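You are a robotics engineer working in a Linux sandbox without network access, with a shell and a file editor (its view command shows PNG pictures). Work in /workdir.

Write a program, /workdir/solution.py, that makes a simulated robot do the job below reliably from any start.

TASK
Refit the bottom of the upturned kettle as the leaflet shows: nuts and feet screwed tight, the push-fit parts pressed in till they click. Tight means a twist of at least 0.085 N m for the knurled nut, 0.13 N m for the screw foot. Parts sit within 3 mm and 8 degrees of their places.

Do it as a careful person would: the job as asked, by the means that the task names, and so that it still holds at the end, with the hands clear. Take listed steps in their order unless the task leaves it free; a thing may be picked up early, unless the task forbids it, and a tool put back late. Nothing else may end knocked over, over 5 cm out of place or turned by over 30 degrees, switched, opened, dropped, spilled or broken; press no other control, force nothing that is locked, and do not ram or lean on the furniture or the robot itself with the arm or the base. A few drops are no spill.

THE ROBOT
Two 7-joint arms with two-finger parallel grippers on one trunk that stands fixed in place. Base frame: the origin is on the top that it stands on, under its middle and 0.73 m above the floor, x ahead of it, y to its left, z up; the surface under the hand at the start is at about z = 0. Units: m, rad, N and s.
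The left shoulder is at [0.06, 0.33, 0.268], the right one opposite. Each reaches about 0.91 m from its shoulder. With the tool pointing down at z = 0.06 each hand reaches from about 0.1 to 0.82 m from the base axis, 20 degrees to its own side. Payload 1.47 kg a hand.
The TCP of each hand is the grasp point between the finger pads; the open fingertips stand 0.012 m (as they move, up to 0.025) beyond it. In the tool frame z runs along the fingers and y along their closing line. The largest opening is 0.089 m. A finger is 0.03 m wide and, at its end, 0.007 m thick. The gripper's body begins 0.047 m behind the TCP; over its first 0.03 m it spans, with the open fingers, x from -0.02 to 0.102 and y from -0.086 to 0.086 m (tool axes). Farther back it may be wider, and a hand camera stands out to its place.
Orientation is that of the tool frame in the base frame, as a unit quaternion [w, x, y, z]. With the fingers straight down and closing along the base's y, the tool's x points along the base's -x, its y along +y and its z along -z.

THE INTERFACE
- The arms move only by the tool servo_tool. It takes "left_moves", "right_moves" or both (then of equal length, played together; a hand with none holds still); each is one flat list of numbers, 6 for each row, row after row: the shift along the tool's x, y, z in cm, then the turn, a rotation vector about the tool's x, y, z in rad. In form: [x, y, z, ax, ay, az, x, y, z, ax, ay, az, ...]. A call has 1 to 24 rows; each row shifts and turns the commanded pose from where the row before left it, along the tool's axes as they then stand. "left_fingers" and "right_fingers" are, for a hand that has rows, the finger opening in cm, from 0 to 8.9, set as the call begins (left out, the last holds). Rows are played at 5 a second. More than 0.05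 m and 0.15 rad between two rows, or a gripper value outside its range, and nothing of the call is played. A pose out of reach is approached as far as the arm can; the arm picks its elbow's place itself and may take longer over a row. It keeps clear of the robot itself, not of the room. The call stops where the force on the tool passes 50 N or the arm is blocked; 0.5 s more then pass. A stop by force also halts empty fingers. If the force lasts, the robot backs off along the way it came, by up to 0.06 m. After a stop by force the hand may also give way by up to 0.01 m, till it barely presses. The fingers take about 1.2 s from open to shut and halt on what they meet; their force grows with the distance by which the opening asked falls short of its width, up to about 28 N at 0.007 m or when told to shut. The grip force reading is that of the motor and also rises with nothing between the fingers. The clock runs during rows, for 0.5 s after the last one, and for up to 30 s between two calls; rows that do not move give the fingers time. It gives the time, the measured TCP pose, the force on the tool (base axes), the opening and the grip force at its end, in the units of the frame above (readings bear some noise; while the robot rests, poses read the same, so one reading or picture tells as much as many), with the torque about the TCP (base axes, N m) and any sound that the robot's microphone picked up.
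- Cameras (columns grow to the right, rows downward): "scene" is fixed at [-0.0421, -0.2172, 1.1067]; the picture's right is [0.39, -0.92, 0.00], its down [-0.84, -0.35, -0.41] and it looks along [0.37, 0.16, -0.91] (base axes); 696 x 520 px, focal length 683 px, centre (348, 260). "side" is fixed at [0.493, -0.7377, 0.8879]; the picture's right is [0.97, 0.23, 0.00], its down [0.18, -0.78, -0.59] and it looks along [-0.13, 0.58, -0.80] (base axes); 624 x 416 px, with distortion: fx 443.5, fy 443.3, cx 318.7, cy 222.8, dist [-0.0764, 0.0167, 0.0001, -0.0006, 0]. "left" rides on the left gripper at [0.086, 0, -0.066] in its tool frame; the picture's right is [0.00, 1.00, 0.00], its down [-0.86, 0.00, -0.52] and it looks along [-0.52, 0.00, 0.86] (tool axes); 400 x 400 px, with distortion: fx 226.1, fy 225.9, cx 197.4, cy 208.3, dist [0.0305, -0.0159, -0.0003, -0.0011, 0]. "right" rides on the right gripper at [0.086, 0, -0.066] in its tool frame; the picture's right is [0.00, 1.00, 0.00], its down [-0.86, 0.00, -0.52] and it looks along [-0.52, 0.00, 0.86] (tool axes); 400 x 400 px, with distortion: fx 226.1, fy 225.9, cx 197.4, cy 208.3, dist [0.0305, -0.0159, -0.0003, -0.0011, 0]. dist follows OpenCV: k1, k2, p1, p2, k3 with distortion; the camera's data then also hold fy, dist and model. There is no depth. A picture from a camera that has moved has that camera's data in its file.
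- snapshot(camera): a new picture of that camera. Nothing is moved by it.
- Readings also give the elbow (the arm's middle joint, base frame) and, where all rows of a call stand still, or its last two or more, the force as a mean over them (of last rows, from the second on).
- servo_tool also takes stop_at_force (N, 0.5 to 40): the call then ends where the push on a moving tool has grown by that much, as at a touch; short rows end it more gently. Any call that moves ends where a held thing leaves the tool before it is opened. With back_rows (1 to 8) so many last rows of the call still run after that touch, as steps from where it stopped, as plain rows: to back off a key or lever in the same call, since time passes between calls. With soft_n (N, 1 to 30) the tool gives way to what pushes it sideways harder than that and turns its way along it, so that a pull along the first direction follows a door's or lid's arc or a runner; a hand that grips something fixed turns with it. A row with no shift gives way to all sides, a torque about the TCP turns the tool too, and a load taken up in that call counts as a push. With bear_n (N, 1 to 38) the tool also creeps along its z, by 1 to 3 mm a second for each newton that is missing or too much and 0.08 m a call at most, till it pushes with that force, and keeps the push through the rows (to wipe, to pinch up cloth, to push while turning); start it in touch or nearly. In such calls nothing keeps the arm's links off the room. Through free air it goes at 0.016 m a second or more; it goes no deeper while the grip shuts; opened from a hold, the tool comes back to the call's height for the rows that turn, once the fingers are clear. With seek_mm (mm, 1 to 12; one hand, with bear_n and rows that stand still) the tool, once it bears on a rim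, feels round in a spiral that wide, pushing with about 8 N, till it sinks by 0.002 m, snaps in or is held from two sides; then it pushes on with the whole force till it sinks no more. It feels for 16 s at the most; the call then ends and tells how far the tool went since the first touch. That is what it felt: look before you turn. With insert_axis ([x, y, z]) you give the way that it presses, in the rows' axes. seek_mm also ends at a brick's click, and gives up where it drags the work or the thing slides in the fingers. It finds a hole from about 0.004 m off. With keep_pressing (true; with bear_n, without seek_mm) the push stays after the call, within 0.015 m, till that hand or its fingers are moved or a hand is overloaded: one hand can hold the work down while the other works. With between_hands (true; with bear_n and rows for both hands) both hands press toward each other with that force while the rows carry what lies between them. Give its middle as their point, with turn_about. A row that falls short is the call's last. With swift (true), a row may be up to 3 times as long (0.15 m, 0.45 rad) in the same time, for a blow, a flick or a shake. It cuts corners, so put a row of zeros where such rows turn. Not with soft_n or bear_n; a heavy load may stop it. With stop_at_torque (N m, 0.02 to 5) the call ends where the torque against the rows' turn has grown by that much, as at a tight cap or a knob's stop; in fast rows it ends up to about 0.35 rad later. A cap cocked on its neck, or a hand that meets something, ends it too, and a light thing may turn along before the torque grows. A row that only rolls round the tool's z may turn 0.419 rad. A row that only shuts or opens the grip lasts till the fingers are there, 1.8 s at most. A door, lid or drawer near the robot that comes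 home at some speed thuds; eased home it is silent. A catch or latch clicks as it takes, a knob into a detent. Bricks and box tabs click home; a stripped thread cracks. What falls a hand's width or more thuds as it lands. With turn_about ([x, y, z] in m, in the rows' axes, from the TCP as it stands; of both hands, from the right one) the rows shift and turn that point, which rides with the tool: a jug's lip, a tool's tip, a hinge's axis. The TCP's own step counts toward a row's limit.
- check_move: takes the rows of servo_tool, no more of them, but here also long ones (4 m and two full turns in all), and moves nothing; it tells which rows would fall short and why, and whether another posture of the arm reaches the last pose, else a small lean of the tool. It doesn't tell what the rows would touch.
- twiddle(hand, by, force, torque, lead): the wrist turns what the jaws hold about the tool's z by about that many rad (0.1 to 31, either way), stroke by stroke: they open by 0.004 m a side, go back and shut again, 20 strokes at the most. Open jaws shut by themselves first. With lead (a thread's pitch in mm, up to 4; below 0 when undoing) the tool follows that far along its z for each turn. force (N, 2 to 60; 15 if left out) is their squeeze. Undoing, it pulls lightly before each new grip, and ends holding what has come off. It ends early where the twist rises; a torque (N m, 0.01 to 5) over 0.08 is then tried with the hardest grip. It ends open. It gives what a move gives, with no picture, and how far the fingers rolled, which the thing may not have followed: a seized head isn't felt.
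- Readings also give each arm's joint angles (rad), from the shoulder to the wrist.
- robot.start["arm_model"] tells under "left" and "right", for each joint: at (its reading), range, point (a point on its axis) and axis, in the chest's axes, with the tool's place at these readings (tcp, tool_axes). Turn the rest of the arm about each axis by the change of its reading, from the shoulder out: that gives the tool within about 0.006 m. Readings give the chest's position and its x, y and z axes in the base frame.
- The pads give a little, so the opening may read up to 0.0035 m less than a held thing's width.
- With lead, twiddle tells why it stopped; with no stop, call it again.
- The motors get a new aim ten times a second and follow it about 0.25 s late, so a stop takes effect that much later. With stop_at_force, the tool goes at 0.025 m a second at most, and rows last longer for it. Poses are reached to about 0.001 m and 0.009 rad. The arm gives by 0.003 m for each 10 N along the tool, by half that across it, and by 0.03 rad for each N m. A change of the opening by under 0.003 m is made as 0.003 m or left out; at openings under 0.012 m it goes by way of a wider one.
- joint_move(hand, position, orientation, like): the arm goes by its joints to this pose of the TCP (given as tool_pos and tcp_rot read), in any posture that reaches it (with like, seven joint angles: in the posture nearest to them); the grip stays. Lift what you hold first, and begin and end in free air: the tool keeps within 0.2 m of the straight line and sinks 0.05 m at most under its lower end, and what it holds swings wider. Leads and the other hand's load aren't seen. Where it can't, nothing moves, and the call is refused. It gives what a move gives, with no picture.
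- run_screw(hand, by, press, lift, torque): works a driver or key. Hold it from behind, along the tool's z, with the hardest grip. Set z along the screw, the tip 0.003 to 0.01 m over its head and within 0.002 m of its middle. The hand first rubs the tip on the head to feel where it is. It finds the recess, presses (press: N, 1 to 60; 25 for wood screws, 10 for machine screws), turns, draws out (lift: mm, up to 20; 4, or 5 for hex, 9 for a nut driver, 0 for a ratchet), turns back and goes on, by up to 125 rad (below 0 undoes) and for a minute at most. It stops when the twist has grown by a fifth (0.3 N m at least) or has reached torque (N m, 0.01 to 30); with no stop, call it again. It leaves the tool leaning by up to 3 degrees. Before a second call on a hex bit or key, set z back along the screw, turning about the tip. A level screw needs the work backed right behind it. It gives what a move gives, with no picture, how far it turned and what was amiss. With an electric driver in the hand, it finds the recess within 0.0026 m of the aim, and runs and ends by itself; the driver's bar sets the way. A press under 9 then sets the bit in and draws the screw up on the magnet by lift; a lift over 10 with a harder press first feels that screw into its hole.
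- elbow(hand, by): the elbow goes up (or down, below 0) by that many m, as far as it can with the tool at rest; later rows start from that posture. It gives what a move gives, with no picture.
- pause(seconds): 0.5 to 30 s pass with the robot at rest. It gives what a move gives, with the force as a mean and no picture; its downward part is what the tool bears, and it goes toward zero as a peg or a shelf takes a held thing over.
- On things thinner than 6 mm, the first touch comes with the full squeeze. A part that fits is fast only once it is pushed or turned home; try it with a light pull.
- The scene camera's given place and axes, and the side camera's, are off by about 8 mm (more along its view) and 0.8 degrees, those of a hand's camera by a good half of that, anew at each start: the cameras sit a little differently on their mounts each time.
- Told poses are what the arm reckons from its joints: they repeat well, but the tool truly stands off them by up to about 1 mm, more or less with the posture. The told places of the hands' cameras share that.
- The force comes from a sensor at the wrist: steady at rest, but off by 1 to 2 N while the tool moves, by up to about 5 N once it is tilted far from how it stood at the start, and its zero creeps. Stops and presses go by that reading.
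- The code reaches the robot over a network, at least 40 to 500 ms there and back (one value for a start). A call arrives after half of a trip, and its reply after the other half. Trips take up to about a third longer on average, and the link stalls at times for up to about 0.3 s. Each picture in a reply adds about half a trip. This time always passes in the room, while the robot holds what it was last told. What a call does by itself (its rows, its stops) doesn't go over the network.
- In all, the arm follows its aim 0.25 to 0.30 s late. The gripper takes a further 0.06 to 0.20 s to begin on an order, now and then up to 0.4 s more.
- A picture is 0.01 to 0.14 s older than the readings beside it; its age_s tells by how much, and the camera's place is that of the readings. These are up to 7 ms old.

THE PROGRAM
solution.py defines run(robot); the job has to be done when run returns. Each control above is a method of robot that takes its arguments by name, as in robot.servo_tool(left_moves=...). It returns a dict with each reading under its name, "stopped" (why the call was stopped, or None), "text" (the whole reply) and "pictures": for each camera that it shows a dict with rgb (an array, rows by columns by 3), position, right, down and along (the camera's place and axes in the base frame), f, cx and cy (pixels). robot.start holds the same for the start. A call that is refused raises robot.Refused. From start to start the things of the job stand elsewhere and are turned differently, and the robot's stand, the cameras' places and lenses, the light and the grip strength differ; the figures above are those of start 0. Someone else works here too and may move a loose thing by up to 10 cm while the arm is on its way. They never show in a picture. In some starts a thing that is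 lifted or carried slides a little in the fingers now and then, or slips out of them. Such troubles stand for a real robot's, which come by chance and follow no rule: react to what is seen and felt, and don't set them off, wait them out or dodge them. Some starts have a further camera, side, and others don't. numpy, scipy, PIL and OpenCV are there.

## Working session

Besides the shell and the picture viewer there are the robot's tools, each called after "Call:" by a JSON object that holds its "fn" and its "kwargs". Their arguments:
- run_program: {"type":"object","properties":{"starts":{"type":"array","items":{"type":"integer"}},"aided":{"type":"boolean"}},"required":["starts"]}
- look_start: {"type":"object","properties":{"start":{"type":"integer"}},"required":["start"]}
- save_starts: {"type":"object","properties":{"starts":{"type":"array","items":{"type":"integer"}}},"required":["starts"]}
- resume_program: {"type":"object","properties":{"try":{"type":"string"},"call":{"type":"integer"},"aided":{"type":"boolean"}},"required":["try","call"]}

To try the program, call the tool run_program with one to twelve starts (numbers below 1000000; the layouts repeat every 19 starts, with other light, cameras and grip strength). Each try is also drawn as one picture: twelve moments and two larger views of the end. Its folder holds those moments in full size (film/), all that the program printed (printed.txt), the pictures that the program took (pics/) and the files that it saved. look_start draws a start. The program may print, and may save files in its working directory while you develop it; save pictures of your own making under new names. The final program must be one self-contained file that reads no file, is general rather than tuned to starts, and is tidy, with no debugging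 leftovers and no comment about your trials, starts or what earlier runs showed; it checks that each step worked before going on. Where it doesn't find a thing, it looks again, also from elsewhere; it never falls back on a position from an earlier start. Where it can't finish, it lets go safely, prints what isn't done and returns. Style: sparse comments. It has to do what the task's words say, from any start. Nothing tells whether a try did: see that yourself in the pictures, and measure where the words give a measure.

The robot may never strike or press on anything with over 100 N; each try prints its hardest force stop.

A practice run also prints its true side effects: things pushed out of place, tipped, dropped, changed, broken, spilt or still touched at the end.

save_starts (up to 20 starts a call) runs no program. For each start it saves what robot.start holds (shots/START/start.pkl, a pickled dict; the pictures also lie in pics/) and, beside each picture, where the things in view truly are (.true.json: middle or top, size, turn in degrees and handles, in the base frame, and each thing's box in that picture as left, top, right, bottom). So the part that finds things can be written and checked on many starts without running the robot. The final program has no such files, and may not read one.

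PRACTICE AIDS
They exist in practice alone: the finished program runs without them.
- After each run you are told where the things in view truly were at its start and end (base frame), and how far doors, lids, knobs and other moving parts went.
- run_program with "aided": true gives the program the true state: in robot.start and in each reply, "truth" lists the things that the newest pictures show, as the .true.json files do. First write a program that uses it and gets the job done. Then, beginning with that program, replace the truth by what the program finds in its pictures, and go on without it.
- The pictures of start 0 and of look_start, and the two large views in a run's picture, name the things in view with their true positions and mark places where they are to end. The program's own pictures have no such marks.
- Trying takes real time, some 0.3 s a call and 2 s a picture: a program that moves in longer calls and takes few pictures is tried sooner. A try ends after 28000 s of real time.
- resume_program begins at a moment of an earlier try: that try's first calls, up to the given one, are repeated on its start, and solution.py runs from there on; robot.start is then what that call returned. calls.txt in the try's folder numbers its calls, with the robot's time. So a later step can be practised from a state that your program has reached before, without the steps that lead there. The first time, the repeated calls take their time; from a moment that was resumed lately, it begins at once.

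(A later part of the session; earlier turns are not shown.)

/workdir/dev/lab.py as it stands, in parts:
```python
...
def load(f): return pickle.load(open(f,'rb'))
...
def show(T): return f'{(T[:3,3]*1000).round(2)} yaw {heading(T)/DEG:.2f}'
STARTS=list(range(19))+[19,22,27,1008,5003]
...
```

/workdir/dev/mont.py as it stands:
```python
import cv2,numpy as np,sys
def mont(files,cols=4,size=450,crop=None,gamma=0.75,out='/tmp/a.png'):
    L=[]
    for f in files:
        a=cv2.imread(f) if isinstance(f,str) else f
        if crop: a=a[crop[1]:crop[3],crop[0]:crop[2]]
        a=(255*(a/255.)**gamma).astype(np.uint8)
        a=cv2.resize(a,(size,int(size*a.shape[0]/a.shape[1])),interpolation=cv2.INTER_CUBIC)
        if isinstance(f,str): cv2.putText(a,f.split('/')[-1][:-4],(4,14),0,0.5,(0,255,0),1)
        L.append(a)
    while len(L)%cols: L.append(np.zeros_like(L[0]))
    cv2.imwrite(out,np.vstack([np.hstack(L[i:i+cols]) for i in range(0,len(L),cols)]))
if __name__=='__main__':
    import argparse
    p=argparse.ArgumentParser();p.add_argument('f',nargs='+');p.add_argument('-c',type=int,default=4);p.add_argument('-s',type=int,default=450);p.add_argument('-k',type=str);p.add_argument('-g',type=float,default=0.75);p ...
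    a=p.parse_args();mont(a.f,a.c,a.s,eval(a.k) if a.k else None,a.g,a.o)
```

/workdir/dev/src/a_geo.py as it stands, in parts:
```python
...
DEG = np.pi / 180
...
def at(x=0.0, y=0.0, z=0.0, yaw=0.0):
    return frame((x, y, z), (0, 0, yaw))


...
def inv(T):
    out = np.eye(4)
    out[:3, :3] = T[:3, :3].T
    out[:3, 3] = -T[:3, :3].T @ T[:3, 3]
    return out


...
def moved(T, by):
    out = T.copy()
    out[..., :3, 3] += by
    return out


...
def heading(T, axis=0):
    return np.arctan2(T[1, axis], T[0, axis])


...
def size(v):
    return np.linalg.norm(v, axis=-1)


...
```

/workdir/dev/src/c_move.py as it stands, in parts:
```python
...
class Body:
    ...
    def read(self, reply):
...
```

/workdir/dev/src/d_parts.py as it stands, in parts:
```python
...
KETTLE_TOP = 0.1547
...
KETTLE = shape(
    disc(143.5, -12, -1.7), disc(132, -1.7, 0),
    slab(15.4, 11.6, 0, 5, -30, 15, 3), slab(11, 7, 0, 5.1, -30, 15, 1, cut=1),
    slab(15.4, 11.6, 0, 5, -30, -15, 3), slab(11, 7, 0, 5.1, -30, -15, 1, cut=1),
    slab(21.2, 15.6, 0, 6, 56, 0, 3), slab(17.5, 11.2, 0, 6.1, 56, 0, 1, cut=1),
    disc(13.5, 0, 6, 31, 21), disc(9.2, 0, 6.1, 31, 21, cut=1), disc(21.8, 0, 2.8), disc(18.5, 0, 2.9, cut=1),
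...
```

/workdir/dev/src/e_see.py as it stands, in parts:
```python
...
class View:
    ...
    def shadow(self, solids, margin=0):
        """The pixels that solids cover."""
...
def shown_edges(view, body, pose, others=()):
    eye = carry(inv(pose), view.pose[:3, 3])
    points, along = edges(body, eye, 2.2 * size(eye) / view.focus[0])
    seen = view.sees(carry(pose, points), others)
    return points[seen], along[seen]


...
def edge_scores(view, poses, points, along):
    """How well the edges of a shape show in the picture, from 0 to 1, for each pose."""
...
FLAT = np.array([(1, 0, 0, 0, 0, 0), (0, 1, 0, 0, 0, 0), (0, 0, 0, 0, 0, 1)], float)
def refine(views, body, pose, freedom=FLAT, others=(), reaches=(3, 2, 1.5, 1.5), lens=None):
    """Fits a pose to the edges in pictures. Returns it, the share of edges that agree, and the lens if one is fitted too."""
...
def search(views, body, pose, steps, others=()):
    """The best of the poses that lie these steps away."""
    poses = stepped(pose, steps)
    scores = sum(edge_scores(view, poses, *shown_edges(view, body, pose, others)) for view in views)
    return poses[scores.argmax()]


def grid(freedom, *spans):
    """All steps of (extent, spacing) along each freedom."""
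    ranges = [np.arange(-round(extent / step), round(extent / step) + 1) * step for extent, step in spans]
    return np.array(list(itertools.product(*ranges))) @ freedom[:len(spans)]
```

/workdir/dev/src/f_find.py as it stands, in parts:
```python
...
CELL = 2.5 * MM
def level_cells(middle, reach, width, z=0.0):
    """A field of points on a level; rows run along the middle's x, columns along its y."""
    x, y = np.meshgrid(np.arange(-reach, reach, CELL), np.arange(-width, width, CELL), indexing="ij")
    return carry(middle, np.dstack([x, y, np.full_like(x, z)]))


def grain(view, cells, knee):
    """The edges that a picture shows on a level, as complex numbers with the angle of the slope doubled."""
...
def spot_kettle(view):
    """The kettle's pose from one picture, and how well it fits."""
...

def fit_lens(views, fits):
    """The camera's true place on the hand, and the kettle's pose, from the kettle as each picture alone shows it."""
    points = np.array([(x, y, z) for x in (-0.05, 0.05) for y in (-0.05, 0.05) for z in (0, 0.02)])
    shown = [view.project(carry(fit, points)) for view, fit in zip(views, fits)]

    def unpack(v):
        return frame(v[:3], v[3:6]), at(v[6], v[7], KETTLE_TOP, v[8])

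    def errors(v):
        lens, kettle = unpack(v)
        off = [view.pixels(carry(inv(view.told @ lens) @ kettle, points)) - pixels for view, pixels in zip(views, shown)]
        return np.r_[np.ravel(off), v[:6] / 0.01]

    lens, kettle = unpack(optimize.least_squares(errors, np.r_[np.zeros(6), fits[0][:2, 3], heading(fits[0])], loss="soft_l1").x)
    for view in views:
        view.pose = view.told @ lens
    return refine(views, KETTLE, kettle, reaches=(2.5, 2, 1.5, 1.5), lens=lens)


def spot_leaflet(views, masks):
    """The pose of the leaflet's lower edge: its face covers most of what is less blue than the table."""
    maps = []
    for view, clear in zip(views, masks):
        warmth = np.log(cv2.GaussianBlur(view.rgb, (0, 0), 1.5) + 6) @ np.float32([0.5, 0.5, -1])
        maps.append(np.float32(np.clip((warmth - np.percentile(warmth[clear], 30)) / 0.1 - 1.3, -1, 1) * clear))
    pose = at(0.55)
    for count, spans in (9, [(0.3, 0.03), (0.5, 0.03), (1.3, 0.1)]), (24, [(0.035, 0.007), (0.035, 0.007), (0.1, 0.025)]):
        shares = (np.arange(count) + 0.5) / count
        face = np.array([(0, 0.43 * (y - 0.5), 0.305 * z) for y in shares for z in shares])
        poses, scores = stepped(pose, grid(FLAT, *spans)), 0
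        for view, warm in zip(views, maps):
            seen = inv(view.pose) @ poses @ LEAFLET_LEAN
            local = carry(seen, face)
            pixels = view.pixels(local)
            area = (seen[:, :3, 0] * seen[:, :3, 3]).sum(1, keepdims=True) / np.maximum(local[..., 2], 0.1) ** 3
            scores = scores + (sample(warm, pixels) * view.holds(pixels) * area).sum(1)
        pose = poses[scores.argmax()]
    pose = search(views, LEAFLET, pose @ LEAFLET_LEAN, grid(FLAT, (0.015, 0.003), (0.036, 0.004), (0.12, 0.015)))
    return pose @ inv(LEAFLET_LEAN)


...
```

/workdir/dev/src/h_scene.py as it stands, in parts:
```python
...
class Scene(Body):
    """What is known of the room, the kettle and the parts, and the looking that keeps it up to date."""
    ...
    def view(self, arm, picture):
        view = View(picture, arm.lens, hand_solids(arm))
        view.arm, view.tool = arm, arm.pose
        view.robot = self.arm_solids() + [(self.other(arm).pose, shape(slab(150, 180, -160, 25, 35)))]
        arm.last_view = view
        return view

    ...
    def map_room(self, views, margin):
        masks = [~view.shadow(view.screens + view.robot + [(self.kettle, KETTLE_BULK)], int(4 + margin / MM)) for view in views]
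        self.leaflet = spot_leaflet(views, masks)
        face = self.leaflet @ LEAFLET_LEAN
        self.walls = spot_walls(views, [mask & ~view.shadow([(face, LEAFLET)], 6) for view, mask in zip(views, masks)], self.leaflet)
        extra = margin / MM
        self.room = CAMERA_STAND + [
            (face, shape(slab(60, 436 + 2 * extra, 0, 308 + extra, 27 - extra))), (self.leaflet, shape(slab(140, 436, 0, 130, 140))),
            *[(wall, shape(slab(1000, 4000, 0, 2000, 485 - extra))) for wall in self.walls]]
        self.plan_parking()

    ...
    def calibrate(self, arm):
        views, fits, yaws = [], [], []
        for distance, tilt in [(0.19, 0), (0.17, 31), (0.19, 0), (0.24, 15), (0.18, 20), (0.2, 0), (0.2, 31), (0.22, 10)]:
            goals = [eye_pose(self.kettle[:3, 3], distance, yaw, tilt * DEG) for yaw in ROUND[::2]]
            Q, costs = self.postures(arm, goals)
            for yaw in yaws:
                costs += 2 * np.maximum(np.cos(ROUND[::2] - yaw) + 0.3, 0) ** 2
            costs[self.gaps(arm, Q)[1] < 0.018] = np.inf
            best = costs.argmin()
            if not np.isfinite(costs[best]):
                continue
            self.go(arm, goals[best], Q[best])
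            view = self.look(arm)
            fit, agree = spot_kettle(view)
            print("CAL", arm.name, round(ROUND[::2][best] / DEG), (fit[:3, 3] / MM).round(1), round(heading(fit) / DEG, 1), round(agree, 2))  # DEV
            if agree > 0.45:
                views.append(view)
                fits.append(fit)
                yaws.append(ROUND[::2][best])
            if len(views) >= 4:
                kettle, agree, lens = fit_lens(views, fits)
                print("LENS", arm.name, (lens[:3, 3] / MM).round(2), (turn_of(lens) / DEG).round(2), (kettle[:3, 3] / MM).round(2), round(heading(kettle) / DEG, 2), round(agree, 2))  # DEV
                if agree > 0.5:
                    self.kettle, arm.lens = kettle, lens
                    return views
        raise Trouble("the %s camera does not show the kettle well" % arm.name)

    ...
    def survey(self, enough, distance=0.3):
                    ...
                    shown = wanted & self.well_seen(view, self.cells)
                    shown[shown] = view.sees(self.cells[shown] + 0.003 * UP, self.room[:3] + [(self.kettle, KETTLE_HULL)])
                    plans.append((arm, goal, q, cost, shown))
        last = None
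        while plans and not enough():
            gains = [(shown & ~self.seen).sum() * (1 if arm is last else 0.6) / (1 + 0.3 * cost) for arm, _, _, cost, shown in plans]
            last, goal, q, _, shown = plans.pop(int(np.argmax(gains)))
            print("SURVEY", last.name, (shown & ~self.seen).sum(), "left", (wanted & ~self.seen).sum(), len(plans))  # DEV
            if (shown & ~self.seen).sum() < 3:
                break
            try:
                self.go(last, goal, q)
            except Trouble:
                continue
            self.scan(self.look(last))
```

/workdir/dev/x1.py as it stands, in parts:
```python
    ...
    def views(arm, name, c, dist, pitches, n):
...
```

Call:
{"fn": "run_program", "kwargs": {"starts": [0,8,15,2], "aided": true}}

```text
start 0: the program ran to its end; ended at 215 s after 123 calls; force stops 0; side effects: none; picture: runs/031_start0/film.png
truly, at the start (base frame, m): thermal cut-out middle [0.341, 0.034, 0.007], turned 96.0 degrees; kettle control middle [0.505, 0.136, 0.015], turned -36.0 degrees; ceramic spacer middle [0.23, 0.23, 0.007], turned 144.0 degrees; ceramic spacer middle [0.296, -0.007, 0.007], turned 106.0 degrees; steam pipe middle [0.4, 0.036, 0.013], turned -5.0 degrees; coupler seal middle [0.18, -0.408, 0.006], turned -16.0 degrees; bottom cover middle [0.434, -0.388, 0.022], turned 106.0 degrees; knurled nut middle [0.601, -0.087, 0.006], turned -82.0 degrees; knurled nut middle [0.229, 0.173, 0.006], turned 2.0 degrees; red link middle [0.459, 0.261, 0.006], turned 6.0 degrees; blue link middle [0.329, 0.298, 0.006], turned 57.0 degrees; pilot light middle [0.111, -0.103, 0.006], turned 177.0 degrees; switch arm middle [0.394, 0.155, 0.005], turned -126.0 degrees; switch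 paddle middle [0.14, 0.134, 0.006], turned 155.0 degrees; screw foot middle [0.442, 0.061, 0.007], turned 136.0 degrees; screw foot middle [0.546, -0.153, 0.007], turned -35.0 degrees
truly, at the end (base frame, m): thermal cut-out middle [0.341, 0.034, 0.007], turned 96.0 degrees; kettle control middle [0.505, 0.136, 0.015], turned -36.0 degrees; ceramic spacer middle [0.23, 0.23, 0.007], turned 144.0 degrees; ceramic spacer middle [0.296, -0.007, 0.007], turned 106.0 degrees; steam pipe middle [0.4, 0.036, 0.013], turned -5.0 degrees; coupler seal middle [0.18, -0.408, 0.006], turned -16.0 degrees; bottom cover middle [0.434, -0.388, 0.022], turned 106.0 degrees; knurled nut middle [0.601, -0.087, 0.006], turned -82.0 degrees; knurled nut middle [0.229, 0.173, 0.006], turned 2.0 degrees; red link middle [0.459, 0.261, 0.006], turned 6.0 degrees; blue link middle [0.329, 0.298, 0.006], turned 57.0 degrees; pilot light middle [0.111, -0.103, 0.006], turned 177.0 degrees; switch arm middle [0.394, 0.155, 0.005], turned -126.0 degrees; switch paddle middle [0.14, 0.134, 0.006], turned 155.0 degrees; screw foot middle [0.442, 0.061, 0.007], turned 136.0 degrees; screw foot middle [0.546, -0.153, 0.007], turned -35.0 degrees
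.66
  [v006 left sim 42 real 45 cpu 12]
CAL left 300 [ 403.  -120.3  152.2] -90.1 0.72
LENS left [ 2.66  0.9  -1.4 ] [-0.17 -0.23 -0.11] [ 404.92 -120.34  154.7 ] -90.09 0.7
  [v007 right sim 50 real 53 cpu 14]
CAL right 270 [ 405.1 -124.7  161.4] -89.4 0.65
  [v008 right sim 60 real 62 cpu 16]
CAL right 90 [ 404.7 -113.4  158.3] -89.2 0.78
  [v009 right sim 67 real 69 cpu 19]
CAL right 180 [ 396.4 -122.1  144.6] -91.8 0.33
  [v010 right sim 72 real 75 cpu 21]
CAL right 180 [ 398.5 -120.5  158.9] -89.1 0.66
  [v011 right sim 80 real 82 cpu 23]
CAL right 0 [ 411.1 -120.1  159.4] -89.2 0.73
LENS right [-0.53 -5.86  3.31] [0.39 0.14 0.66] [ 404.92 -120.37  154.7 ] -89.85 0.71
WALLS [(0.63, array([0.791, 0.186]), np.float64(-1.0)), (0.67, array([0.315, 0.494]), np.float64(90.0)), (0.09, array([ 0.343, -0.313]), np.float64(-88.0))]
SURVEY right 268 left 970 104
  [v012 right sim 95 real 103 cpu 33]
SURVEY right 250 left 711 103
  [v013 right sim 101 real 108 cpu 33]
SURVEY right 179 left 469 102
  [v014 right sim 108 real 114 cpu 34]
SURVEY right 119 left 307 101
  [v015 right sim 112 real 118 cpu 34]
SURVEY right 68 left 190 100
  [v016 right sim 116 real 121 cpu 34]
SURVEY right 48 left 126 99
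  [v017 right sim 119 real 123 cpu 34]
SURVEY right 20 left 89 98
  [v018 right sim 123 real 126 cpu 34]
SURVEY right 17 left 76 97
  [v019 right sim 128 real 129 cpu 34]
SURVEY right 12 left 51 96
  [v020 right sim 132 real 133 cpu 34]
SURVEY right 9 left 48 95
  [v021 right sim 137 real 136 cpu 34]
SURVEY right 15 left 48 94
  [v022 right sim 141 real 140 cpu 34]
SURVEY right 8 left 39 93
  [v023 right sim 146 real 144 cpu 34]
SURVEY left 16 left 39 92
  [v024 left sim 151 real 148 cpu 35]
SURVEY left 9 left 35 91
  [v025 left sim 156 real 152 cpu 35]
SURVEY left 9 left 35 90
  [v026 left sim 158 real 154 cpu 35]
SURVEY left 14 left 33 89
  [v027 left sim 166 real 160 cpu 35]
SURVEY left 7 left 30 88
  [v028 left sim 172 real 165 cpu 35]
SURVEY left 6 left 30 87
  [v029 left sim 176 real 168 cpu 35]
SURVEY left 9 left 30 86
  [v030 left sim 185 real 175 cpu 35]
SURVEY left 5 left 29 85
  [v031 left sim 188 real 178 cpu 35]
SURVEY right 7 left 29 84
  [v032 right sim 197 real 185 cpu 35]
SURVEY right 6 left 29 83
  [v033 right sim 204 real 190 cpu 36]
SURVEY right 6 left 29 82
  [v034 right sim 207 real 194 cpu 36]
SURVEY right 5 left 29 81
  [v035 right sim 211 real 197 cpu 36]
SURVEY right 4 left 24 80
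  [v036 right sim 214 real 200 cpu 36]
SURVEY right 2 left 22 79

start 8: the program crashed; ended at 8 s after 6 calls; force stops 0; side effects: none; picture: runs/031_start8/film.png
truly, at the start (base frame, m): thermal cut-out middle [0.518, -0.183, 0.007], turned 144.0 degrees; kettle control middle [0.319, 0.27, 0.015], turned 55.0 degrees; ceramic spacer middle [0.373, -0.191, 0.007], turned 94.0 degrees; ceramic spacer middle [0.444, 0.04, 0.007], turned 47.0 degrees; steam pipe middle [0.407, 0.391, 0.013], turned -137.0 degrees; coupler seal middle [0.056, 0.06, 0.006], turned 138.0 degrees; bottom cover middle [0.293, -0.339, 0.022], turned -34.0 degrees; knurled nut middle [0.46, -0.07, 0.006], turned -93.0 degrees; knurled nut middle [0.506, 0.038, 0.006], turned -86.0 degrees; red link middle [0.496, -0.123, 0.006], turned 31.0 degrees; blue link middle [0.147, -0.046, 0.006], turned -71.0 degrees; pilot light middle [0.618, 0.126, 0.006], turned -45.0 degrees; switch arm middle [0.296, 0.167, 0.005], turned 81.0 degrees; switch paddle middle [0.505, 0.228, 0.006], turned 117.0 degrees; screw foot middle [0.17, -0.081, 0.007], turned -163.0 degrees; screw foot middle [0.047, -0.146, 0.007], turned -54.0 degrees
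truly, at the end (base frame, m): thermal cut-out middle [0.518, -0.183, 0.007], turned 144.0 degrees; kettle control middle [0.319, 0.27, 0.015], turned 55.0 degrees; ceramic spacer middle [0.373, -0.191, 0.007], turned 94.0 degrees; ceramic spacer middle [0.444, 0.04, 0.007], turned 47.0 degrees; steam pipe middle [0.407, 0.391, 0.013], turned -137.0 degrees; coupler seal middle [0.056, 0.06, 0.006], turned 138.0 degrees; bottom cover middle [0.293, -0.339, 0.022], turned -34.0 degrees; knurled nut middle [0.46, -0.07, 0.006], turned -93.0 degrees; knurled nut middle [0.506, 0.038, 0.006], turned -86.0 degrees; red link middle [0.496, -0.123, 0.006], turned 31.0 degrees; blue link middle [0.147, -0.046, 0.006], turned -71.0 degrees; pilot light middle [0.618, 0.126, 0.006], turned -45.0 degrees; switch arm middle [0.296, 0.167, 0.005], turned 81.0 degrees; switch paddle middle [0.505, 0.228, 0.006], turned 117.0 degrees; screw foot middle [0.17, -0.081, 0.007], turned -163.0 degrees; screw foot middle [0.047, -0.146, 0.007], turned -54.0 degrees
  [v001 left sim 4 real 3 cpu 1]
  [v002 right sim 7 real 7 cpu 1]
WALLS [(0.0, array([1.11, 0.61]), np.float64(45.0)), (0.37, array([0.539, 0.319]), np.float64(135.0)), (0.44, array([ 1.137, -0.201]), np.float64(-38.5))]
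Traceback (most recent call last):
  File "solution.py", line 1014, in run
    for view in b.get_bearings(): b.scan(view)
                ~~~~~~~~~~~~~~^^
  File "solution.py", line 920, in get_bearings
    views += self.calibrate(arm)
             ~~~~~~~~~~~~~~^^^^^
  File "solution.py", line 951, in calibrate
    raise Trouble("the %s camera does not show the kettle well" % arm.name)
<run_path>.Trouble: the left camera does not show the kettle well

start 15: the program crashed; ended at 11 s after 6 calls; force stops 0; side effects: none; picture: runs/031_start15/film.png
truly, at the start (base frame, m): thermal cut-out middle [0.542, 0.269, 0.007], turned 100.0 degrees; kettle control middle [0.489, 0.092, 0.015], turned 110.0 degrees; ceramic spacer middle [0.354, 0.355, 0.007], turned -163.0 degrees; ceramic spacer middle [0.589, -0.178, 0.007], turned -105.0 degrees; steam pipe middle [0.386, 0.386, 0.013], turned -156.0 degrees; coupler seal middle [0.203, -0.276, 0.006], turned -75.0 degrees; bottom cover middle [0.477, -0.369, 0.022], turned 62.0 degrees; knurled nut middle [0.573, -0.097, 0.006], turned -89.0 degrees; knurled nut middle [0.304, 0.253, 0.006], turned 142.0 degrees; red link middle [0.227, 0.019, 0.006], turned 4.0 degrees; blue link middle [0.556, 0.159, 0.006], turned 111.0 degrees; pilot light middle [0.311, -0.1, 0.006], turned -20.0 degrees; switch arm middle [0.152, 0.075, 0.005], turned -148.0 degrees; switch paddle middle [0.566, 0.064, 0.006], turned -126.0 degrees; screw foot middle [0.259, -0.278, 0.007], turned -152.0 degrees; screw foot middle [0.633, -0.198, 0.007], turned -107.0 degrees
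truly, at the end (base frame, m): thermal cut-out middle [0.542, 0.269, 0.007], turned 100.0 degrees; kettle control middle [0.489, 0.092, 0.015], turned 110.0 degrees; ceramic spacer middle [0.354, 0.355, 0.007], turned -163.0 degrees; ceramic spacer middle [0.589, -0.178, 0.007], turned -105.0 degrees; steam pipe middle [0.386, 0.386, 0.013], turned -156.0 degrees; coupler seal middle [0.203, -0.276, 0.006], turned -75.0 degrees; bottom cover middle [0.477, -0.369, 0.022], turned 62.0 degrees; knurled nut middle [0.573, -0.097, 0.006], turned -89.0 degrees; knurled nut middle [0.304, 0.253, 0.006], turned 142.0 degrees; red link middle [0.227, 0.019, 0.006], turned 4.0 degrees; blue link middle [0.556, 0.159, 0.006], turned 111.0 degrees; pilot light middle [0.311, -0.1, 0.006], turned -20.0 degrees; switch arm middle [0.152, 0.075, 0.005], turned -148.0 degrees; switch paddle middle [0.566, 0.064, 0.006], turned -126.0 degrees; screw foot middle [0.259, -0.278, 0.007], turned -152.0 degrees; screw foot middle [0.633, -0.198, 0.007], turned -107.0 degrees
  [v001 left sim 7 real 6 cpu 1]
  [v002 right sim 11 real 9 cpu 1]
WALLS [(0.07, array([0.951, 0.449]), np.float64(2.3)), (0.02, array([0.497, 0.671]), np.float64(100.3)), (0.33, array([0.569, 0.02 ]), np.float64(-87.7))]
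Traceback (most recent call last):
  File "solution.py", line 1014, in run
    for view in b.get_bearings(): b.scan(view)
                ~~~~~~~~~~~~~~^^
  File "solution.py", line 920, in get_bearings
    views += self.calibrate(arm)
             ~~~~~~~~~~~~~~^^^^^
  File "solution.py", line 951, in calibrate
    raise Trouble("the %s camera does not show the kettle well" % arm.name)
<run_path>.Trouble: the left camera does not show the kettle well

start 2: the program ran to its end; ended at 231 s after 121 calls; force stops 0; side effects: none; picture: runs/031_start2/film.png
truly, at the start (base frame, m): thermal cut-out middle [0.217, 0.266, 0.007], turned 150.0 degrees; kettle control middle [0.479, 0.293, 0.015], turned 39.0 degrees; ceramic spacer middle [0.405, 0.133, 0.007], turned 15.0 degrees; ceramic spacer middle [0.271, 0.006, 0.007], turned 71.0 degrees; steam pipe middle [0.471, 0.116, 0.013], turned 29.0 degrees; coupler seal middle [0.253, -0.189, 0.006], turned -175.0 degrees; bottom cover middle [0.393, -0.265, 0.022], turned -86.0 degrees; knurled nut middle [0.522, 0.128, 0.006], turned 44.0 degrees; knurled nut middle [0.38, 0.236, 0.006], turned 44.0 degrees; red link middle [0.355, 0.386, 0.006], turned 26.0 degrees; blue link middle [0.275, 0.068, 0.006], turned 147.0 degrees; pilot light middle [0.071, 0.033, 0.006], turned 21.0 degrees; switch arm middle [0.243, -0.054, 0.005], turned -145.0 degrees; switch paddle middle [0.175, 0.015, 0.006], turned -14.0 degrees; screw foot middle [0.608, 0.022, 0.007], turned 53.0 degrees; screw foot middle [0.539, -0.046, 0.007], turned -172.0 degrees
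truly, at the end (base frame, m): thermal cut-out middle [0.217, 0.266, 0.007], turned 150.0 degrees; kettle control middle [0.479, 0.293, 0.015], turned 39.0 degrees; ceramic spacer middle [0.405, 0.133, 0.007], turned 15.0 degrees; ceramic spacer middle [0.271, 0.006, 0.007], turned 71.0 degrees; steam pipe middle [0.471, 0.116, 0.013], turned 29.0 degrees; coupler seal middle [0.253, -0.189, 0.006], turned -175.0 degrees; bottom cover middle [0.393, -0.265, 0.022], turned -86.0 degrees; knurled nut middle [0.522, 0.128, 0.006], turned 44.0 degrees; knurled nut middle [0.38, 0.236, 0.006], turned 44.0 degrees; red link middle [0.355, 0.386, 0.006], turned 26.0 degrees; blue link middle [0.275, 0.068, 0.006], turned 147.0 degrees; pilot light middle [0.071, 0.033, 0.006], turned 21.0 degrees; switch arm middle [0.243, -0.054, 0.005], turned -145.0 degrees; switch paddle middle [0.175, 0.015, 0.006], turned -14.0 degrees; screw foot middle [0.608, 0.022, 0.007], turned 53.0 degrees; screw foot middle [0.307, -0.153, 0.007], turned -96.0 degrees
-88.2 0.35
  [v004 left sim 24 real 28 cpu 7]
CAL left 90 [406.  -18.5 156.2] -89.5 0.81
  [v005 left sim 33 real 37 cpu 10]
CAL left 210 [421.3 -22.8 156.8] -106.1 0.29
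  [v006 left sim 38 real 43 cpu 12]
CAL left 210 [403.7 -20.3 155.4] -89.5 0.75
  [v007 left sim 46 real 51 cpu 14]
CAL left 0 [406.5 -20.9 156.3] -89.5 0.77
  [v008 left sim 58 real 62 cpu 17]
CAL left 270 [404.5 -21.3 156.5] -89.6 0.74
LENS left [ 0.71 -1.75  1.31] [-0.03 -0.    0.16] [405.22 -20.21 154.7 ] -89.7 0.76
  [v009 right sim 66 real 70 cpu 19]
CAL right 270 [406.4 -22.2 156.8] -90.2 0.63
  [v010 right sim 76 real 78 cpu 22]
CAL right 90 [403.5 -16.9 155.7] -90.0 0.77
  [v011 right sim 83 real 86 cpu 24]
CAL right 180 [403.1 -21.3 156.9] -90.0 0.58
  [v012 right sim 91 real 95 cpu 26]
CAL right 0 [408.  -18.8 154.2] -90.0 0.66
LENS right [-2.05 -2.77  0.7 ] [0.07 0.2  0.21] [405.01 -19.89 154.7 ] -90.25 0.66
WALLS [(0.57, array([0.789, 0.305]), np.float64(-0.4)), (0.67, array([0.33 , 0.593]), np.float64(90.6)), (0.11, array([0.296, 0.029]), np.float64(-94.9))]
SURVEY right 317 left 1164 88
  [v013 right sim 105 real 114 cpu 36]
SURVEY right 260 left 862 87
  [v014 right sim 111 real 119 cpu 37]
SURVEY right 150 left 622 86
  [v015 right sim 117 real 123 cpu 37]
SURVEY right 144 left 487 85
  [v016 right sim 123 real 127 cpu 37]
SURVEY right 92 left 350 84
  [v017 right sim 128 real 130 cpu 37]
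SURVEY right 63 left 262 83
  [v018 right sim 134 real 135 cpu 37]
SURVEY right 77 left 200 82
  [v019 right sim 141 real 141 cpu 37]
SURVEY right 47 left 127 81
  [v020 right sim 147 real 146 cpu 37]
SURVEY right 28 left 82 80
  [v021 right sim 154 real 151 cpu 37]
SURVEY left 20 left 54 79
  [v022 left sim 160 real 156 cpu 38]
SURVEY left 8 left 41 78
  [v023 left sim 165 real 160 cpu 38]
SURVEY left 8 left 34 77
  [v024 left sim 172 real 165 cpu 38]
SURVEY left 8 left 34 76
  [v025 left sim 179 real 171 cpu 38]
SURVEY left 5 left 32 75
  [v026 left sim 184 real 175 cpu 38]
SURVEY left 6 left 29 74
  [v027 left sim 188 real 179 cpu 38]
SURVEY right 6 left 28 73
  [v028 right sim 197 real 186 cpu 38]
SURVEY right 3 left 22 72
  [v029 right sim 200 real 189 cpu 38]
SURVEY right 3 left 22 71
SURVEY right 3 left 22 70
SURVEY left 4 left 22 69
  [v030 left sim 210 real 201 cpu 42]
SURVEY left 3 left 22 68
  [v031 left sim 220 real 208 cpu 43]
SURVEY left 3 left 22 67
  [v032 left sim 226 real 212 cpu 43]
SURVEY left 3 left 22 66
  [v033 left sim 231 real 215 cpu 43]
SURVEY left 2 left 22 65
```

```bash
cd /workdir; ls runs | tail -5
```

```text
030_start0
031_start0
031_start15
031_start2
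031_start8
```

```bash
cd /workdir && cat >> dev/lab.py <<'E'
def rview(run,n,lens=None):
    p=load(f'/workdir/runs/{run}/v{n:03d}.pkl');h=p['hand'];st=p['state']
    class R: pass
    r=R();r.start=dict(st);r.start['arm_model']=ARM_MODEL(run)
    b=Scene(r);arm=b.arms[h=='right'];arm.lens=p['lens'] if lens is None else lens[h]
    v=b.view(arm,p);v.truth=p['truth'];v.body=b;return v
def ARM_MODEL(run):
    return load('/workdir/shots/0/start.pkl')['arm_model']
E
cd dev && cat > /tmp/t2.py <<'E'
import sys;sys.path.insert(0,'/workdir/dev')
from lab import *
ims=[]
for r,n in [('031_start8',1),('031_start8',2),('031_start15',1),('031_start15',2),('031_start0',1),('031_start0',2),('031_start0',9),('031_start2',3),('031_start2',5)]:
    v=rview(r,n);im=np.uint8(v.rgb[:,:,::-1]).copy();m=v.shadow(v.screens+v.robot,0)
    cs,_=cv2.findContours(np.uint8(m),cv2.RETR_LIST,cv2.CHAIN_APPROX_NONE);cv2.drawContours(im,cs,-1,(0,255,0),1);ims.append(im)
mont(ims,cols=5,size=400,gamma=1)
E
python3 /tmp/t2.py
```

```text
(no output)
```

View /tmp/a.png

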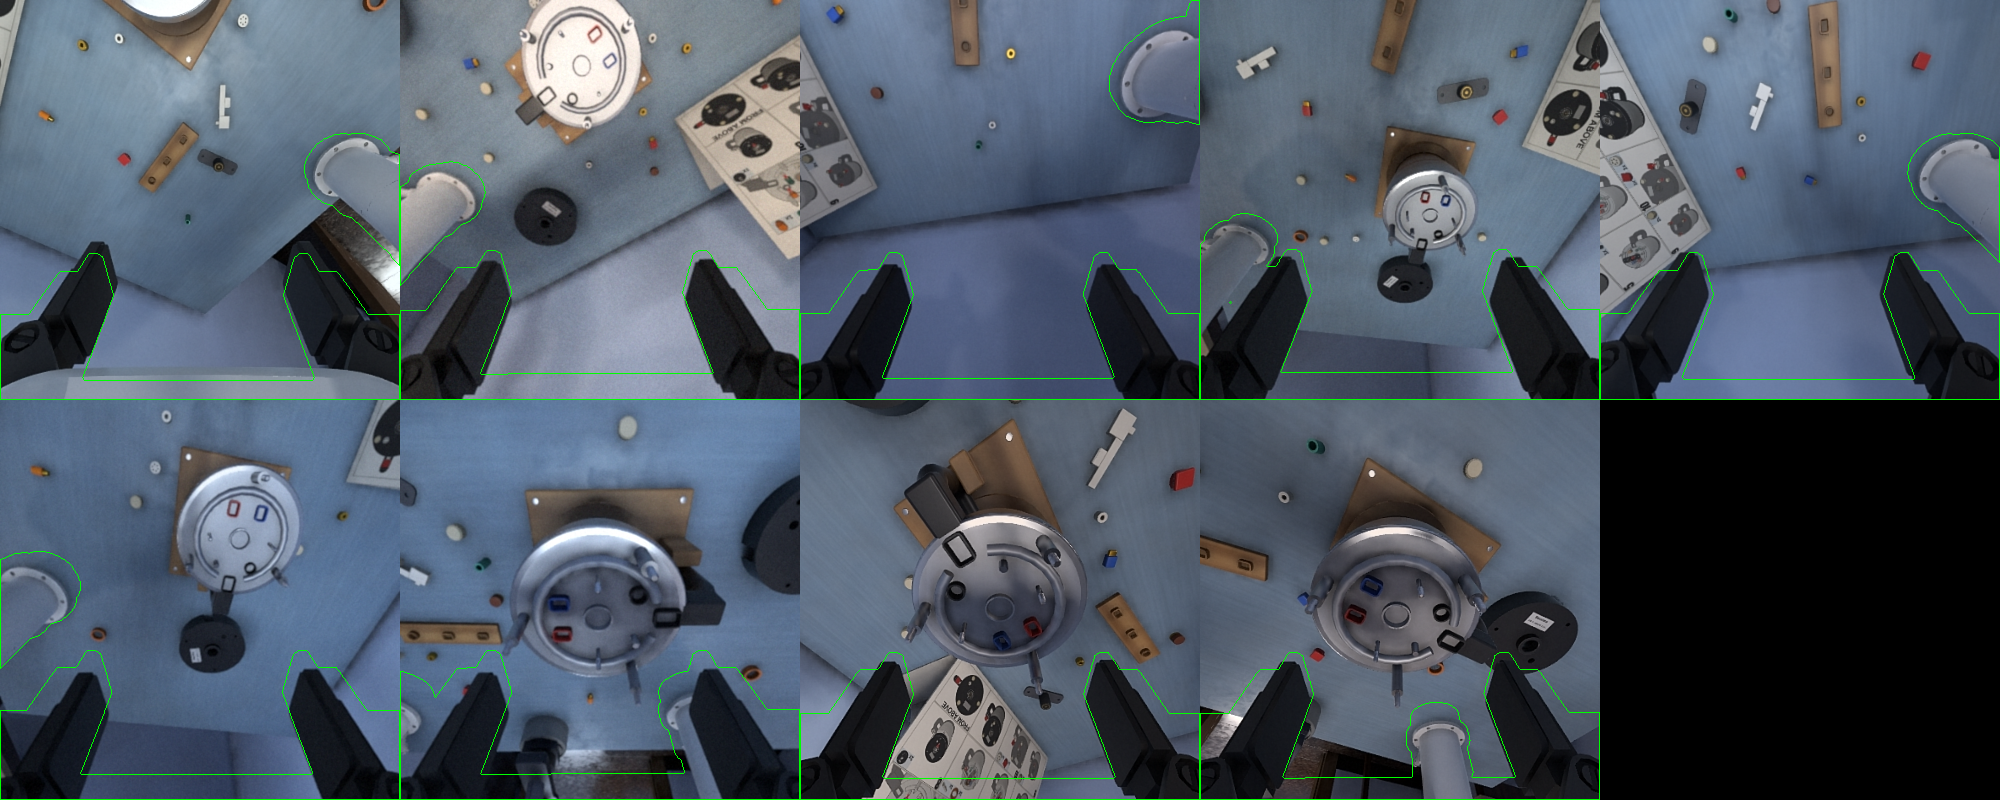

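```bash
cd /workdir/dev && cat > /tmp/t2.py <<'E'
import sys;sys.path.insert(0,'/workdir/dev')
from lab import *
ims=[]
for r,n in [('031_start8',1),('031_start8',2),('031_start15',1),('031_start15',2),('031_start0',1)]:
    v=rview(r,n);L=np.log(cv2.GaussianBlur(v.rgb,(0,0),1.5)+6);ref=np.median(L[60:240,100:300].reshape(-1,3)-L[60:240,100:300].reshape(-1,3).mean(1,keepdims=True),0);L=L-ref
    for w in ([0,1,-1],[1,-1,0],[-.3,1.3,-1]): ims.append(np.dstack([np.uint8(np.clip(128+600*(L@np.float32(w)),0,255))]*3))
mont([ims[3*j+i] for i in range(3) for j in range(5)],cols=5,size=300,gamma=1)
for r,n in [('031_start0',9),('031_start2',3),('031_start2',5)]:
    view=rview(r,n);sc=load(f'/workdir/runs/{r}/scene.pkl')
    cells = level_cells(at(0.45), 0.5, 0.5, KETTLE_TOP);field = grain(view, cells, 6.0)
    x, y = np.mgrid[-32:33, -32:33] * CELL
    ring = np.exp(2j * np.arctan2(y, x)) * (np.abs(np.hypot(x, y) - 0.07) < 0.005)
    votes = cv2.filter2D(field.real.copy(), -1, ring.real.copy()) + cv2.filter2D(field.imag.copy(), -1, ring.imag.copy())
    pose = at(*cells.reshape(-1, 3)[votes.argmax()]);print(show(pose),show(view.pose@inv(view.told@sc['lens'][view.arm.name])@sc['kettle']))
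    towards = view.pose[:3, 3] - pose[:3, 3]
    free = np.vstack([FLAT[:2], np.r_[towards / size(towards), 0, 0, 0], FLAT[2]])
    print(show(search([view], KETTLE[:2], pose, grid(free, (0.006, 0.0015), (0.006, 0.0015), (0.02, 0.005)))))
E
python3 /tmp/t2.py
```

```text
[ 415.  -130.   154.7] yaw 0.00 [ 400.55 -120.54  161.24] yaw -89.36
[ 401.91 -124.78  141.5 ] yaw 0.00
[407.5 -20.  154.7] yaw 0.00 [406.   -19.61 156.68] yaw -90.11
[406.56 -15.73 137.45] yaw 0.00
[425.  -17.5 154.7] yaw 0.00 [404.02 -19.65 156.68] yaw -90.11
[422.  -22.  154.7] yaw 0.00
```

View /tmp/a.png

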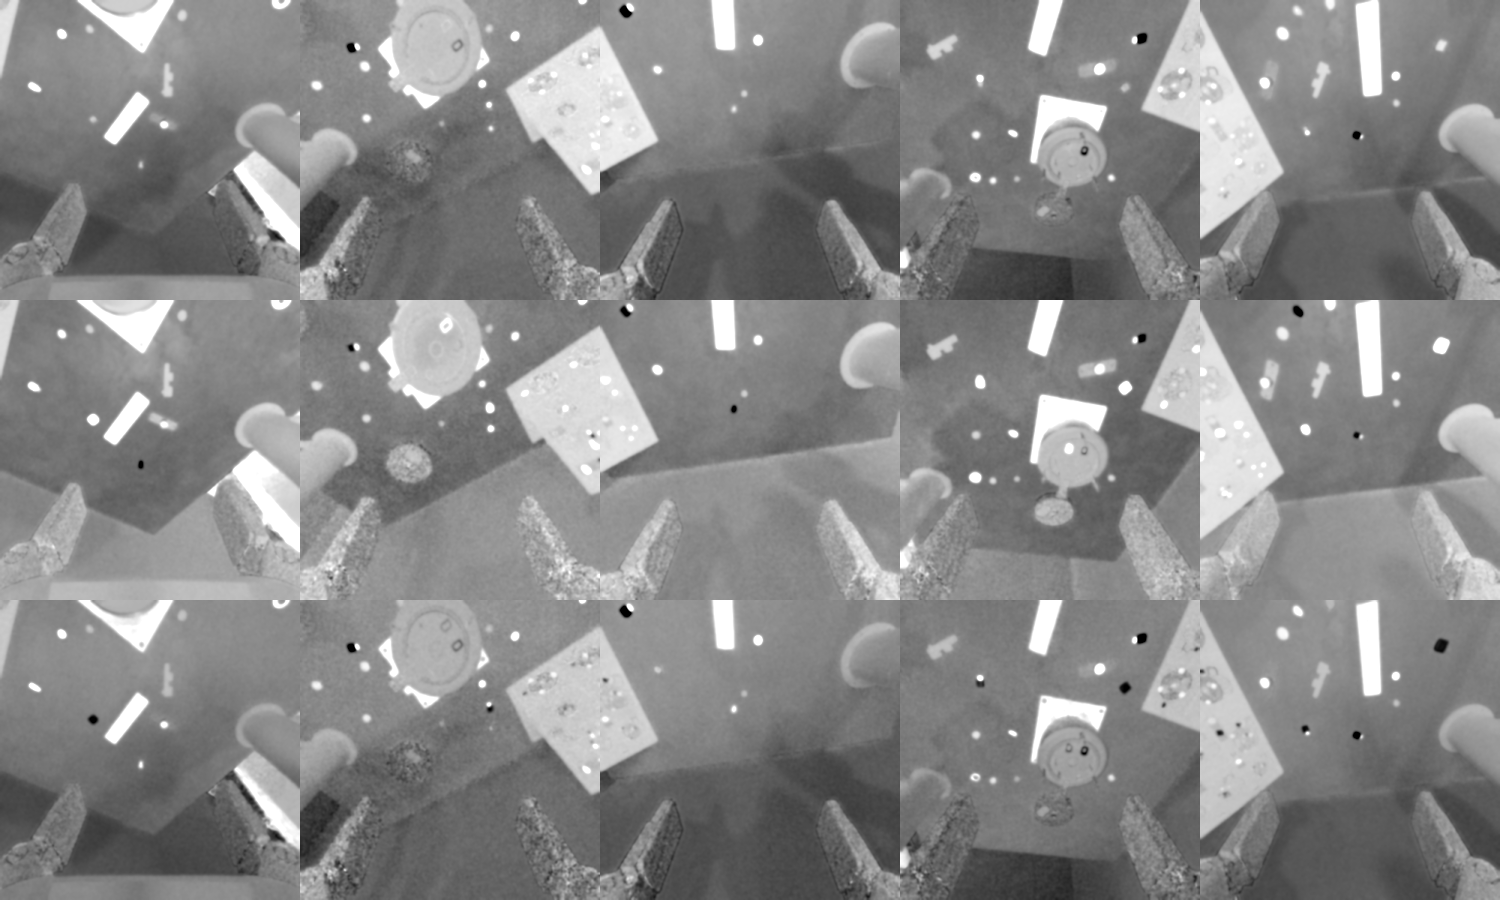

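```bash
cd /workdir && python3 - <<'E'
p='/workdir/dev/src/f_find.py'; s=open(p).read()
s=s.replace('''        warmth = np.log(cv2.GaussianBlur(view.rgb, (0, 0), 1.5) + 6) @ np.float32([0.5, 0.5, -1])
        maps.append(np.float32(np.clip((warmth - np.percentile(warmth[clear], 30)) / 0.1 - 1.3, -1, 1) * clear))
''','''        warmth = np.log(cv2.GaussianBlur(view.rgb, (0, 0), 1.5) + 6) @ np.float32([0.15, 0.85, -1])
        maps.append(np.float32(np.clip((warmth - np.percentile(warmth[:240], 35)) / 0.05 - 1.6, -1, 1) * clear))
''')
old=s[s.index('    towards = view.pose[:3, 3] - pose[:3, 3]'):s.index('def fit_lens')]
s=s.replace(old,'''    pose = search([view], KETTLE[:2], pose, grid(loose_freedom(view, pose), (0.006, 0.0015), (0.006, 0.0015), (0.02, 0.005)))
    steps = grid(FLAT[::-1], (0.14, 0.04), (0.003, 0.003), (0.003, 0.003))
    turned = [search([view], KETTLE[2:], pose @ at(yaw=yaw), steps) for yaw in np.arange(20) * 18 * DEG]
    turned.sort(key=lambda T: -edge_scores(view, T[None], *shown_edges(view, KETTLE[2:], T))[0])
    return max((match_kettle(view, T, 0.006) for T in turned[:3]), key=lambda fit: fit[1])


def loose_freedom(view, pose):
    """How a thing may seem shifted to a camera whose place is not known well."""
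    towards = view.pose[:3, 3] - pose[:3, 3]
    return np.vstack([FLAT[:2], np.r_[towards / size(towards), 0, 0, 0], FLAT[2]])


def match_kettle(view, pose, span):
    free = loose_freedom(view, pose)
    pose = search([view], KETTLE, pose, grid(free, (span, 0.002), (span, 0.002), (span / 2, 0.007)))
    pose = search([view], KETTLE, pose, grid(free, (0.002, 0.001), (0.002, 0.001), (0.008, 0.004), (0.025, 0.025)))
    return refine([view], KETTLE, pose, free)[:2]


''')
open(p,'w').write(s)
p='/workdir/dev/src/h_scene.py'; s=open(p).read()
s=s.replace("fit, agree = spot_kettle(view)\n            print","fit, agree = match_kettle(view, self.kettle, 0.028)\n            print")
s=s.replace("self.leaflet = spot_leaflet(views, masks)","self.leaflet = spot_leaflet(views[:4], masks[:4])")
s=s.replace("if (shown & ~self.seen).sum() < 3:","if (shown & ~self.seen).sum() < 12:")
open(p,'w').write(s)
E
cd dev; cat > /tmp/t2.py <<'E'
import sys;sys.path.insert(0,'/workdir/dev')
from lab import *
for r,n in [('031_start0',9),('031_start2',3),('031_start2',5),('031_start2',11)]:
    view=rview(r,n);sc=load(f'/workdir/runs/{r}/scene.pkl');t=time.time();P,a=match_kettle(view,moved(sc['kettle'],(.012,-.008,0)),.028);print(show(P),a,time.time()-t)
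for i in (0,2,8,15):
    s=load(f'/workdir/shots/{i}/start.pkl')
    class R: start=s
    b=Scene(R);vs=[b.view(a,s['pictures'][a.name]) for a in b.arms]+[rview(f'031_start{i}',n) for n in (1,2)]
    k,a=spot_kettle(vs[1]);b.kettle=at(*k[:2,3],KETTLE_TOP,heading(k));t=time.time();b.map_room(vs,.018);print(i,a,show(b.leaflet),time.time()-t)
E
python3 /tmp/t2.py; python3 - <<'E'
import sys;sys.path.insert(0,'/workdir/dev')
from lab import *
for i in STARTS:
    s=load(f'/workdir/shots/{i}/start.pkl')
    class R: start=s
    b=Scene(R);vs=[b.view(a,s['pictures'][a.name]) for a in b.arms]
    k,a=spot_kettle(vs[1]);b.kettle=at(*k[:2,3],KETTLE_TOP,heading(k));t=time.time();print(i,round(a,2),end=' ');b.map_room(vs,.018);print('   ',show(b.leaflet))
E
```

```text
[ 400.89 -120.67  161.63] yaw -89.23 0.57206833 3.3893473148345947
[406.14 -19.72 156.91] yaw -89.57 0.6909405 2.793020248413086
[404.06 -20.14 157.  ] yaw -89.46 0.6740877 3.1057703495025635
[403.02 -21.32 156.81] yaw -90.03 0.5792096 3.179264783859253
WALLS [(0.01, array([1.138, 0.532]), np.float64(25.7)), (0.16, array([0.389, 0.467]), np.float64(111.2)), (0.22, array([ 0.629, -0.042]), np.float64(-67.3))]
0 0.6799477 [726. 338.   0.] yaw 25.21 1.696624755859375
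WALLS [(0.52, array([0.784, 0.307]), np.float64(0.1)), (0.65, array([0.331, 0.595]), np.float64(90.1)), (0.15, array([0.302, 0.021]), np.float64(-96.9))]
2 0.69261587 [567. 318.   0.] yaw -2.86 2.203556776046753
WALLS [(0.0, array([1.14 , 0.636]), np.float64(43.6)), (0.35, array([0.524, 0.318]), np.float64(134.6)), (0.29, array([ 0.878, -0.005]), np.float64(-39.4))]
8 0.72051394 [870. 341.   0.] yaw 47.56 1.7822318077087402
WALLS [(0.07, array([0.951, 0.449]), np.float64(2.3)), (0.02, array([0.497, 0.671]), np.float64(100.3)), (0.33, array([0.569, 0.02 ]), np.float64(-87.7))]
15 0.740825 [775. 430.   0.] yaw 6.30 2.3043277263641357
0 0.68 WALLS [(0.55, array([0.793, 0.183]), np.float64(1.2)), (0.58, array([0.313, 0.493]), np.float64(90.2)), (0.1, array([ 0.338, -0.324]), np.float64(-90.3))]
    [573. 176.   0.] yaw 1.72
1 0.58 WALLS [(0.59, array([0.834, 0.208]), np.float64(-0.3)), (0.27, array([0.371, 0.543]), np.float64(89.7)), (0.16, array([ 0.366, -0.292]), np.float64(-90.3))]
    [619. 209.   0.] yaw -0.29
2 0.69 WALLS [(0.44, array([0.787, 0.307]), np.float64(-0.6)), (0.52, array([0.329, 0.595]), np.float64(90.4)), (0.09, array([0.303, 0.019]), np.float64(-96.6))]
    [567. 317.   0.] yaw -2.58
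3 0.74 WALLS [(0.58, array([0.825, 0.238]), np.float64(0.6)), (0.6, array([0.375, 0.538]), np.float64(90.6)), (0.14, array([ 0.383, -0.299]), np.float64(-85.4))]
    [628. 236.   0.] yaw 0.57
4 0.7 WALLS [(0.53, array([0.807, 0.289]), np.float64(-2.3)), (0.36, array([0.316, 0.592]), np.float64(90.2)), (0.23, array([ 0.338, -0.163]), np.float64(-90.3))]
    [575. 282.   0.] yaw 1.72
5 0.64 WALLS [(0.61, array([0.839, 0.327]), np.float64(0.2)), (0.57, array([0.349, 0.59 ]), np.float64(90.7)), (0.07, array([ 0.367, -0.002]), np.float64(-85.3))]
    [607. 320.   0.] yaw 1.72
6 0.71 WALLS [(0.5, array([0.837, 0.257]), np.float64(-0.7)), (0.62, array([0.355, 0.538]), np.float64(91.3)), (0.17, array([ 0.389, -0.309]), np.float64(-83.7))]
    [617. 248.   0.] yaw 2.29
7 0.74 WALLS [(0.54, array([0.79 , 0.187]), np.float64(-1.1)), (0.38, array([0.341, 0.471]), np.float64(92.4)), (0.08, array([ 0.33 , -0.074]), np.float64(-87.1))]
    [585. 191.   0.] yaw -1.15
8 0.72 WALLS [(0.53, array([ 0.846, -0.084]), np.float64(-47.2)), (0.46, array([0.721, 0.472]), np.float64(48.3)), (0.13, array([ 0.146, -0.109]), np.float64(-130.7))]
    [682.  78.   0.] yaw -44.69
9 0.71 WALLS [(0.52, array([0.804, 0.304]), np.float64(-1.2)), (0.39, array([0.348, 0.577]), np.float64(89.8)), (0.09, array([0.319, 0.055]), np.float64(-96.2))]
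    [584. 316.   0.] yaw -3.15
10 0.63 WALLS [(0.61, array([0.829, 0.357]), np.float64(-0.1)), (0.46, array([0.365, 0.628]), np.float64(91.4)), (0.07, array([0.38 , 0.046]), np.float64(-84.6))]
    [622. 352.   0.] yaw 1.43
11 0.71 WALLS [(0.62, array([0.838, 0.248]), np.float64(-0.4)), (0.51, array([0.347, 0.535]), np.float64(91.1)), (0.11, array([ 0.363, -0.247]), np.float64(-87.4))]
    [603. 243.   0.] yaw 1.15
12 0.65 WALLS [(0.56, array([0.838, 0.265]), np.float64(-0.9)), (0.45, array([0.363, 0.54 ]), np.float64(91.1)), (0.17, array([ 0.371, -0.217]), np.float64(-91.9))]
    [616. 263.   0.] yaw 0.57
13 0.7 WALLS [(0.62, array([0.832, 0.236]), np.float64(-0.6)), (0.47, array([0.373, 0.538]), np.float64(91.4)), (0.08, array([ 0.367, -0.064]), np.float64(-92.1))]
    [620. 238.   0.] yaw -0.57
14 0.7 WALLS [(0.49, array([0.797, 0.205]), np.float64(-2.6)), (0.58, array([0.328, 0.539]), np.float64(90.4)), (0.12, array([ 0.322, -0.068]), np.float64(-94.1))]
    [575. 207.   0.] yaw -0.57
15 0.74 WALLS [(0.39, array([0.839, 0.229]), np.float64(-1.1)), (0.68, array([0.393, 0.548]), np.float64(90.4)), (0.06, array([ 0.376, -0.297]), np.float64(-87.6))]
    [637. 233.   0.] yaw -1.15
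16 0.65 WALLS [(0.58, array([0.803, 0.288]), np.float64(1.6)), (0.37, array([0.362, 0.535]), np.float64(93.1)), (0.09, array([ 0.353, -0.063]), np.float64(-94.9))]
    [608. 291.   0.] yaw -0.86
17 0.65 WALLS [(0.5, array([0.783, 0.101]), np.float64(0.3)), (0.58, array([0.329, 0.491]), np.float64(90.8)), (0.16, array([ 0.334, -0.456]), np.float64(-88.7))]
    [581. 100.   0.] yaw 0.29
18 0.71 WALLS [(0.57, array([0.733, 0.236]), np.float64(0.0)), (0.42, array([0.273, 0.538]), np.float64(90.0)), (0.11, array([ 0.273, -0.282]), np.float64(-86.0))]
    [523. 236.   0.] yaw 0.00
19 0.67 WALLS [(0.51, array([0.794, 0.188]), np.float64(-0.5)), (0.52, array([0.321, 0.497]), np.float64(91.5)), (0.08, array([ 0.342, -0.095]), np.float64(-91.5))]
    [582. 181.   0.] yaw 2.01
22 0.66 WALLS [(0.55, array([0.835, 0.243]), np.float64(0.0)), (0.64, array([0.369, 0.545]), np.float64(90.5)), (0.14, array([ 0.399, -0.305]), np.float64(-84.0))]
    [630. 236.   0.] yaw 2.01
27 0.74 WALLS [(0.52, array([ 0.851, -0.086]), np.float64(-48.1)), (0.47, array([0.721, 0.469]), np.float64(45.9)), (0.08, array([ 0.15, -0.12]), np.float64(-130.1))]
    [686.  74.   0.] yaw -44.12
1008 0.7 WALLS [(0.57, array([0.833, 0.216]), np.float64(0.6)), (0.32, array([0.363, 0.536]), np.float64(90.6)), (0.13, array([ 0.371, -0.291]), np.float64(-89.4))]
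    [616. 214.   0.] yaw 0.57
5003 0.72 WALLS [(0.6, array([0.838, 0.259]), np.float64(0.1)), (0.56, array([0.359, 0.552]), np.float64(90.6)), (0.17, array([ 0.398, -0.314]), np.float64(-83.4))]
    [623. 249.   0.] yaw 2.58
```

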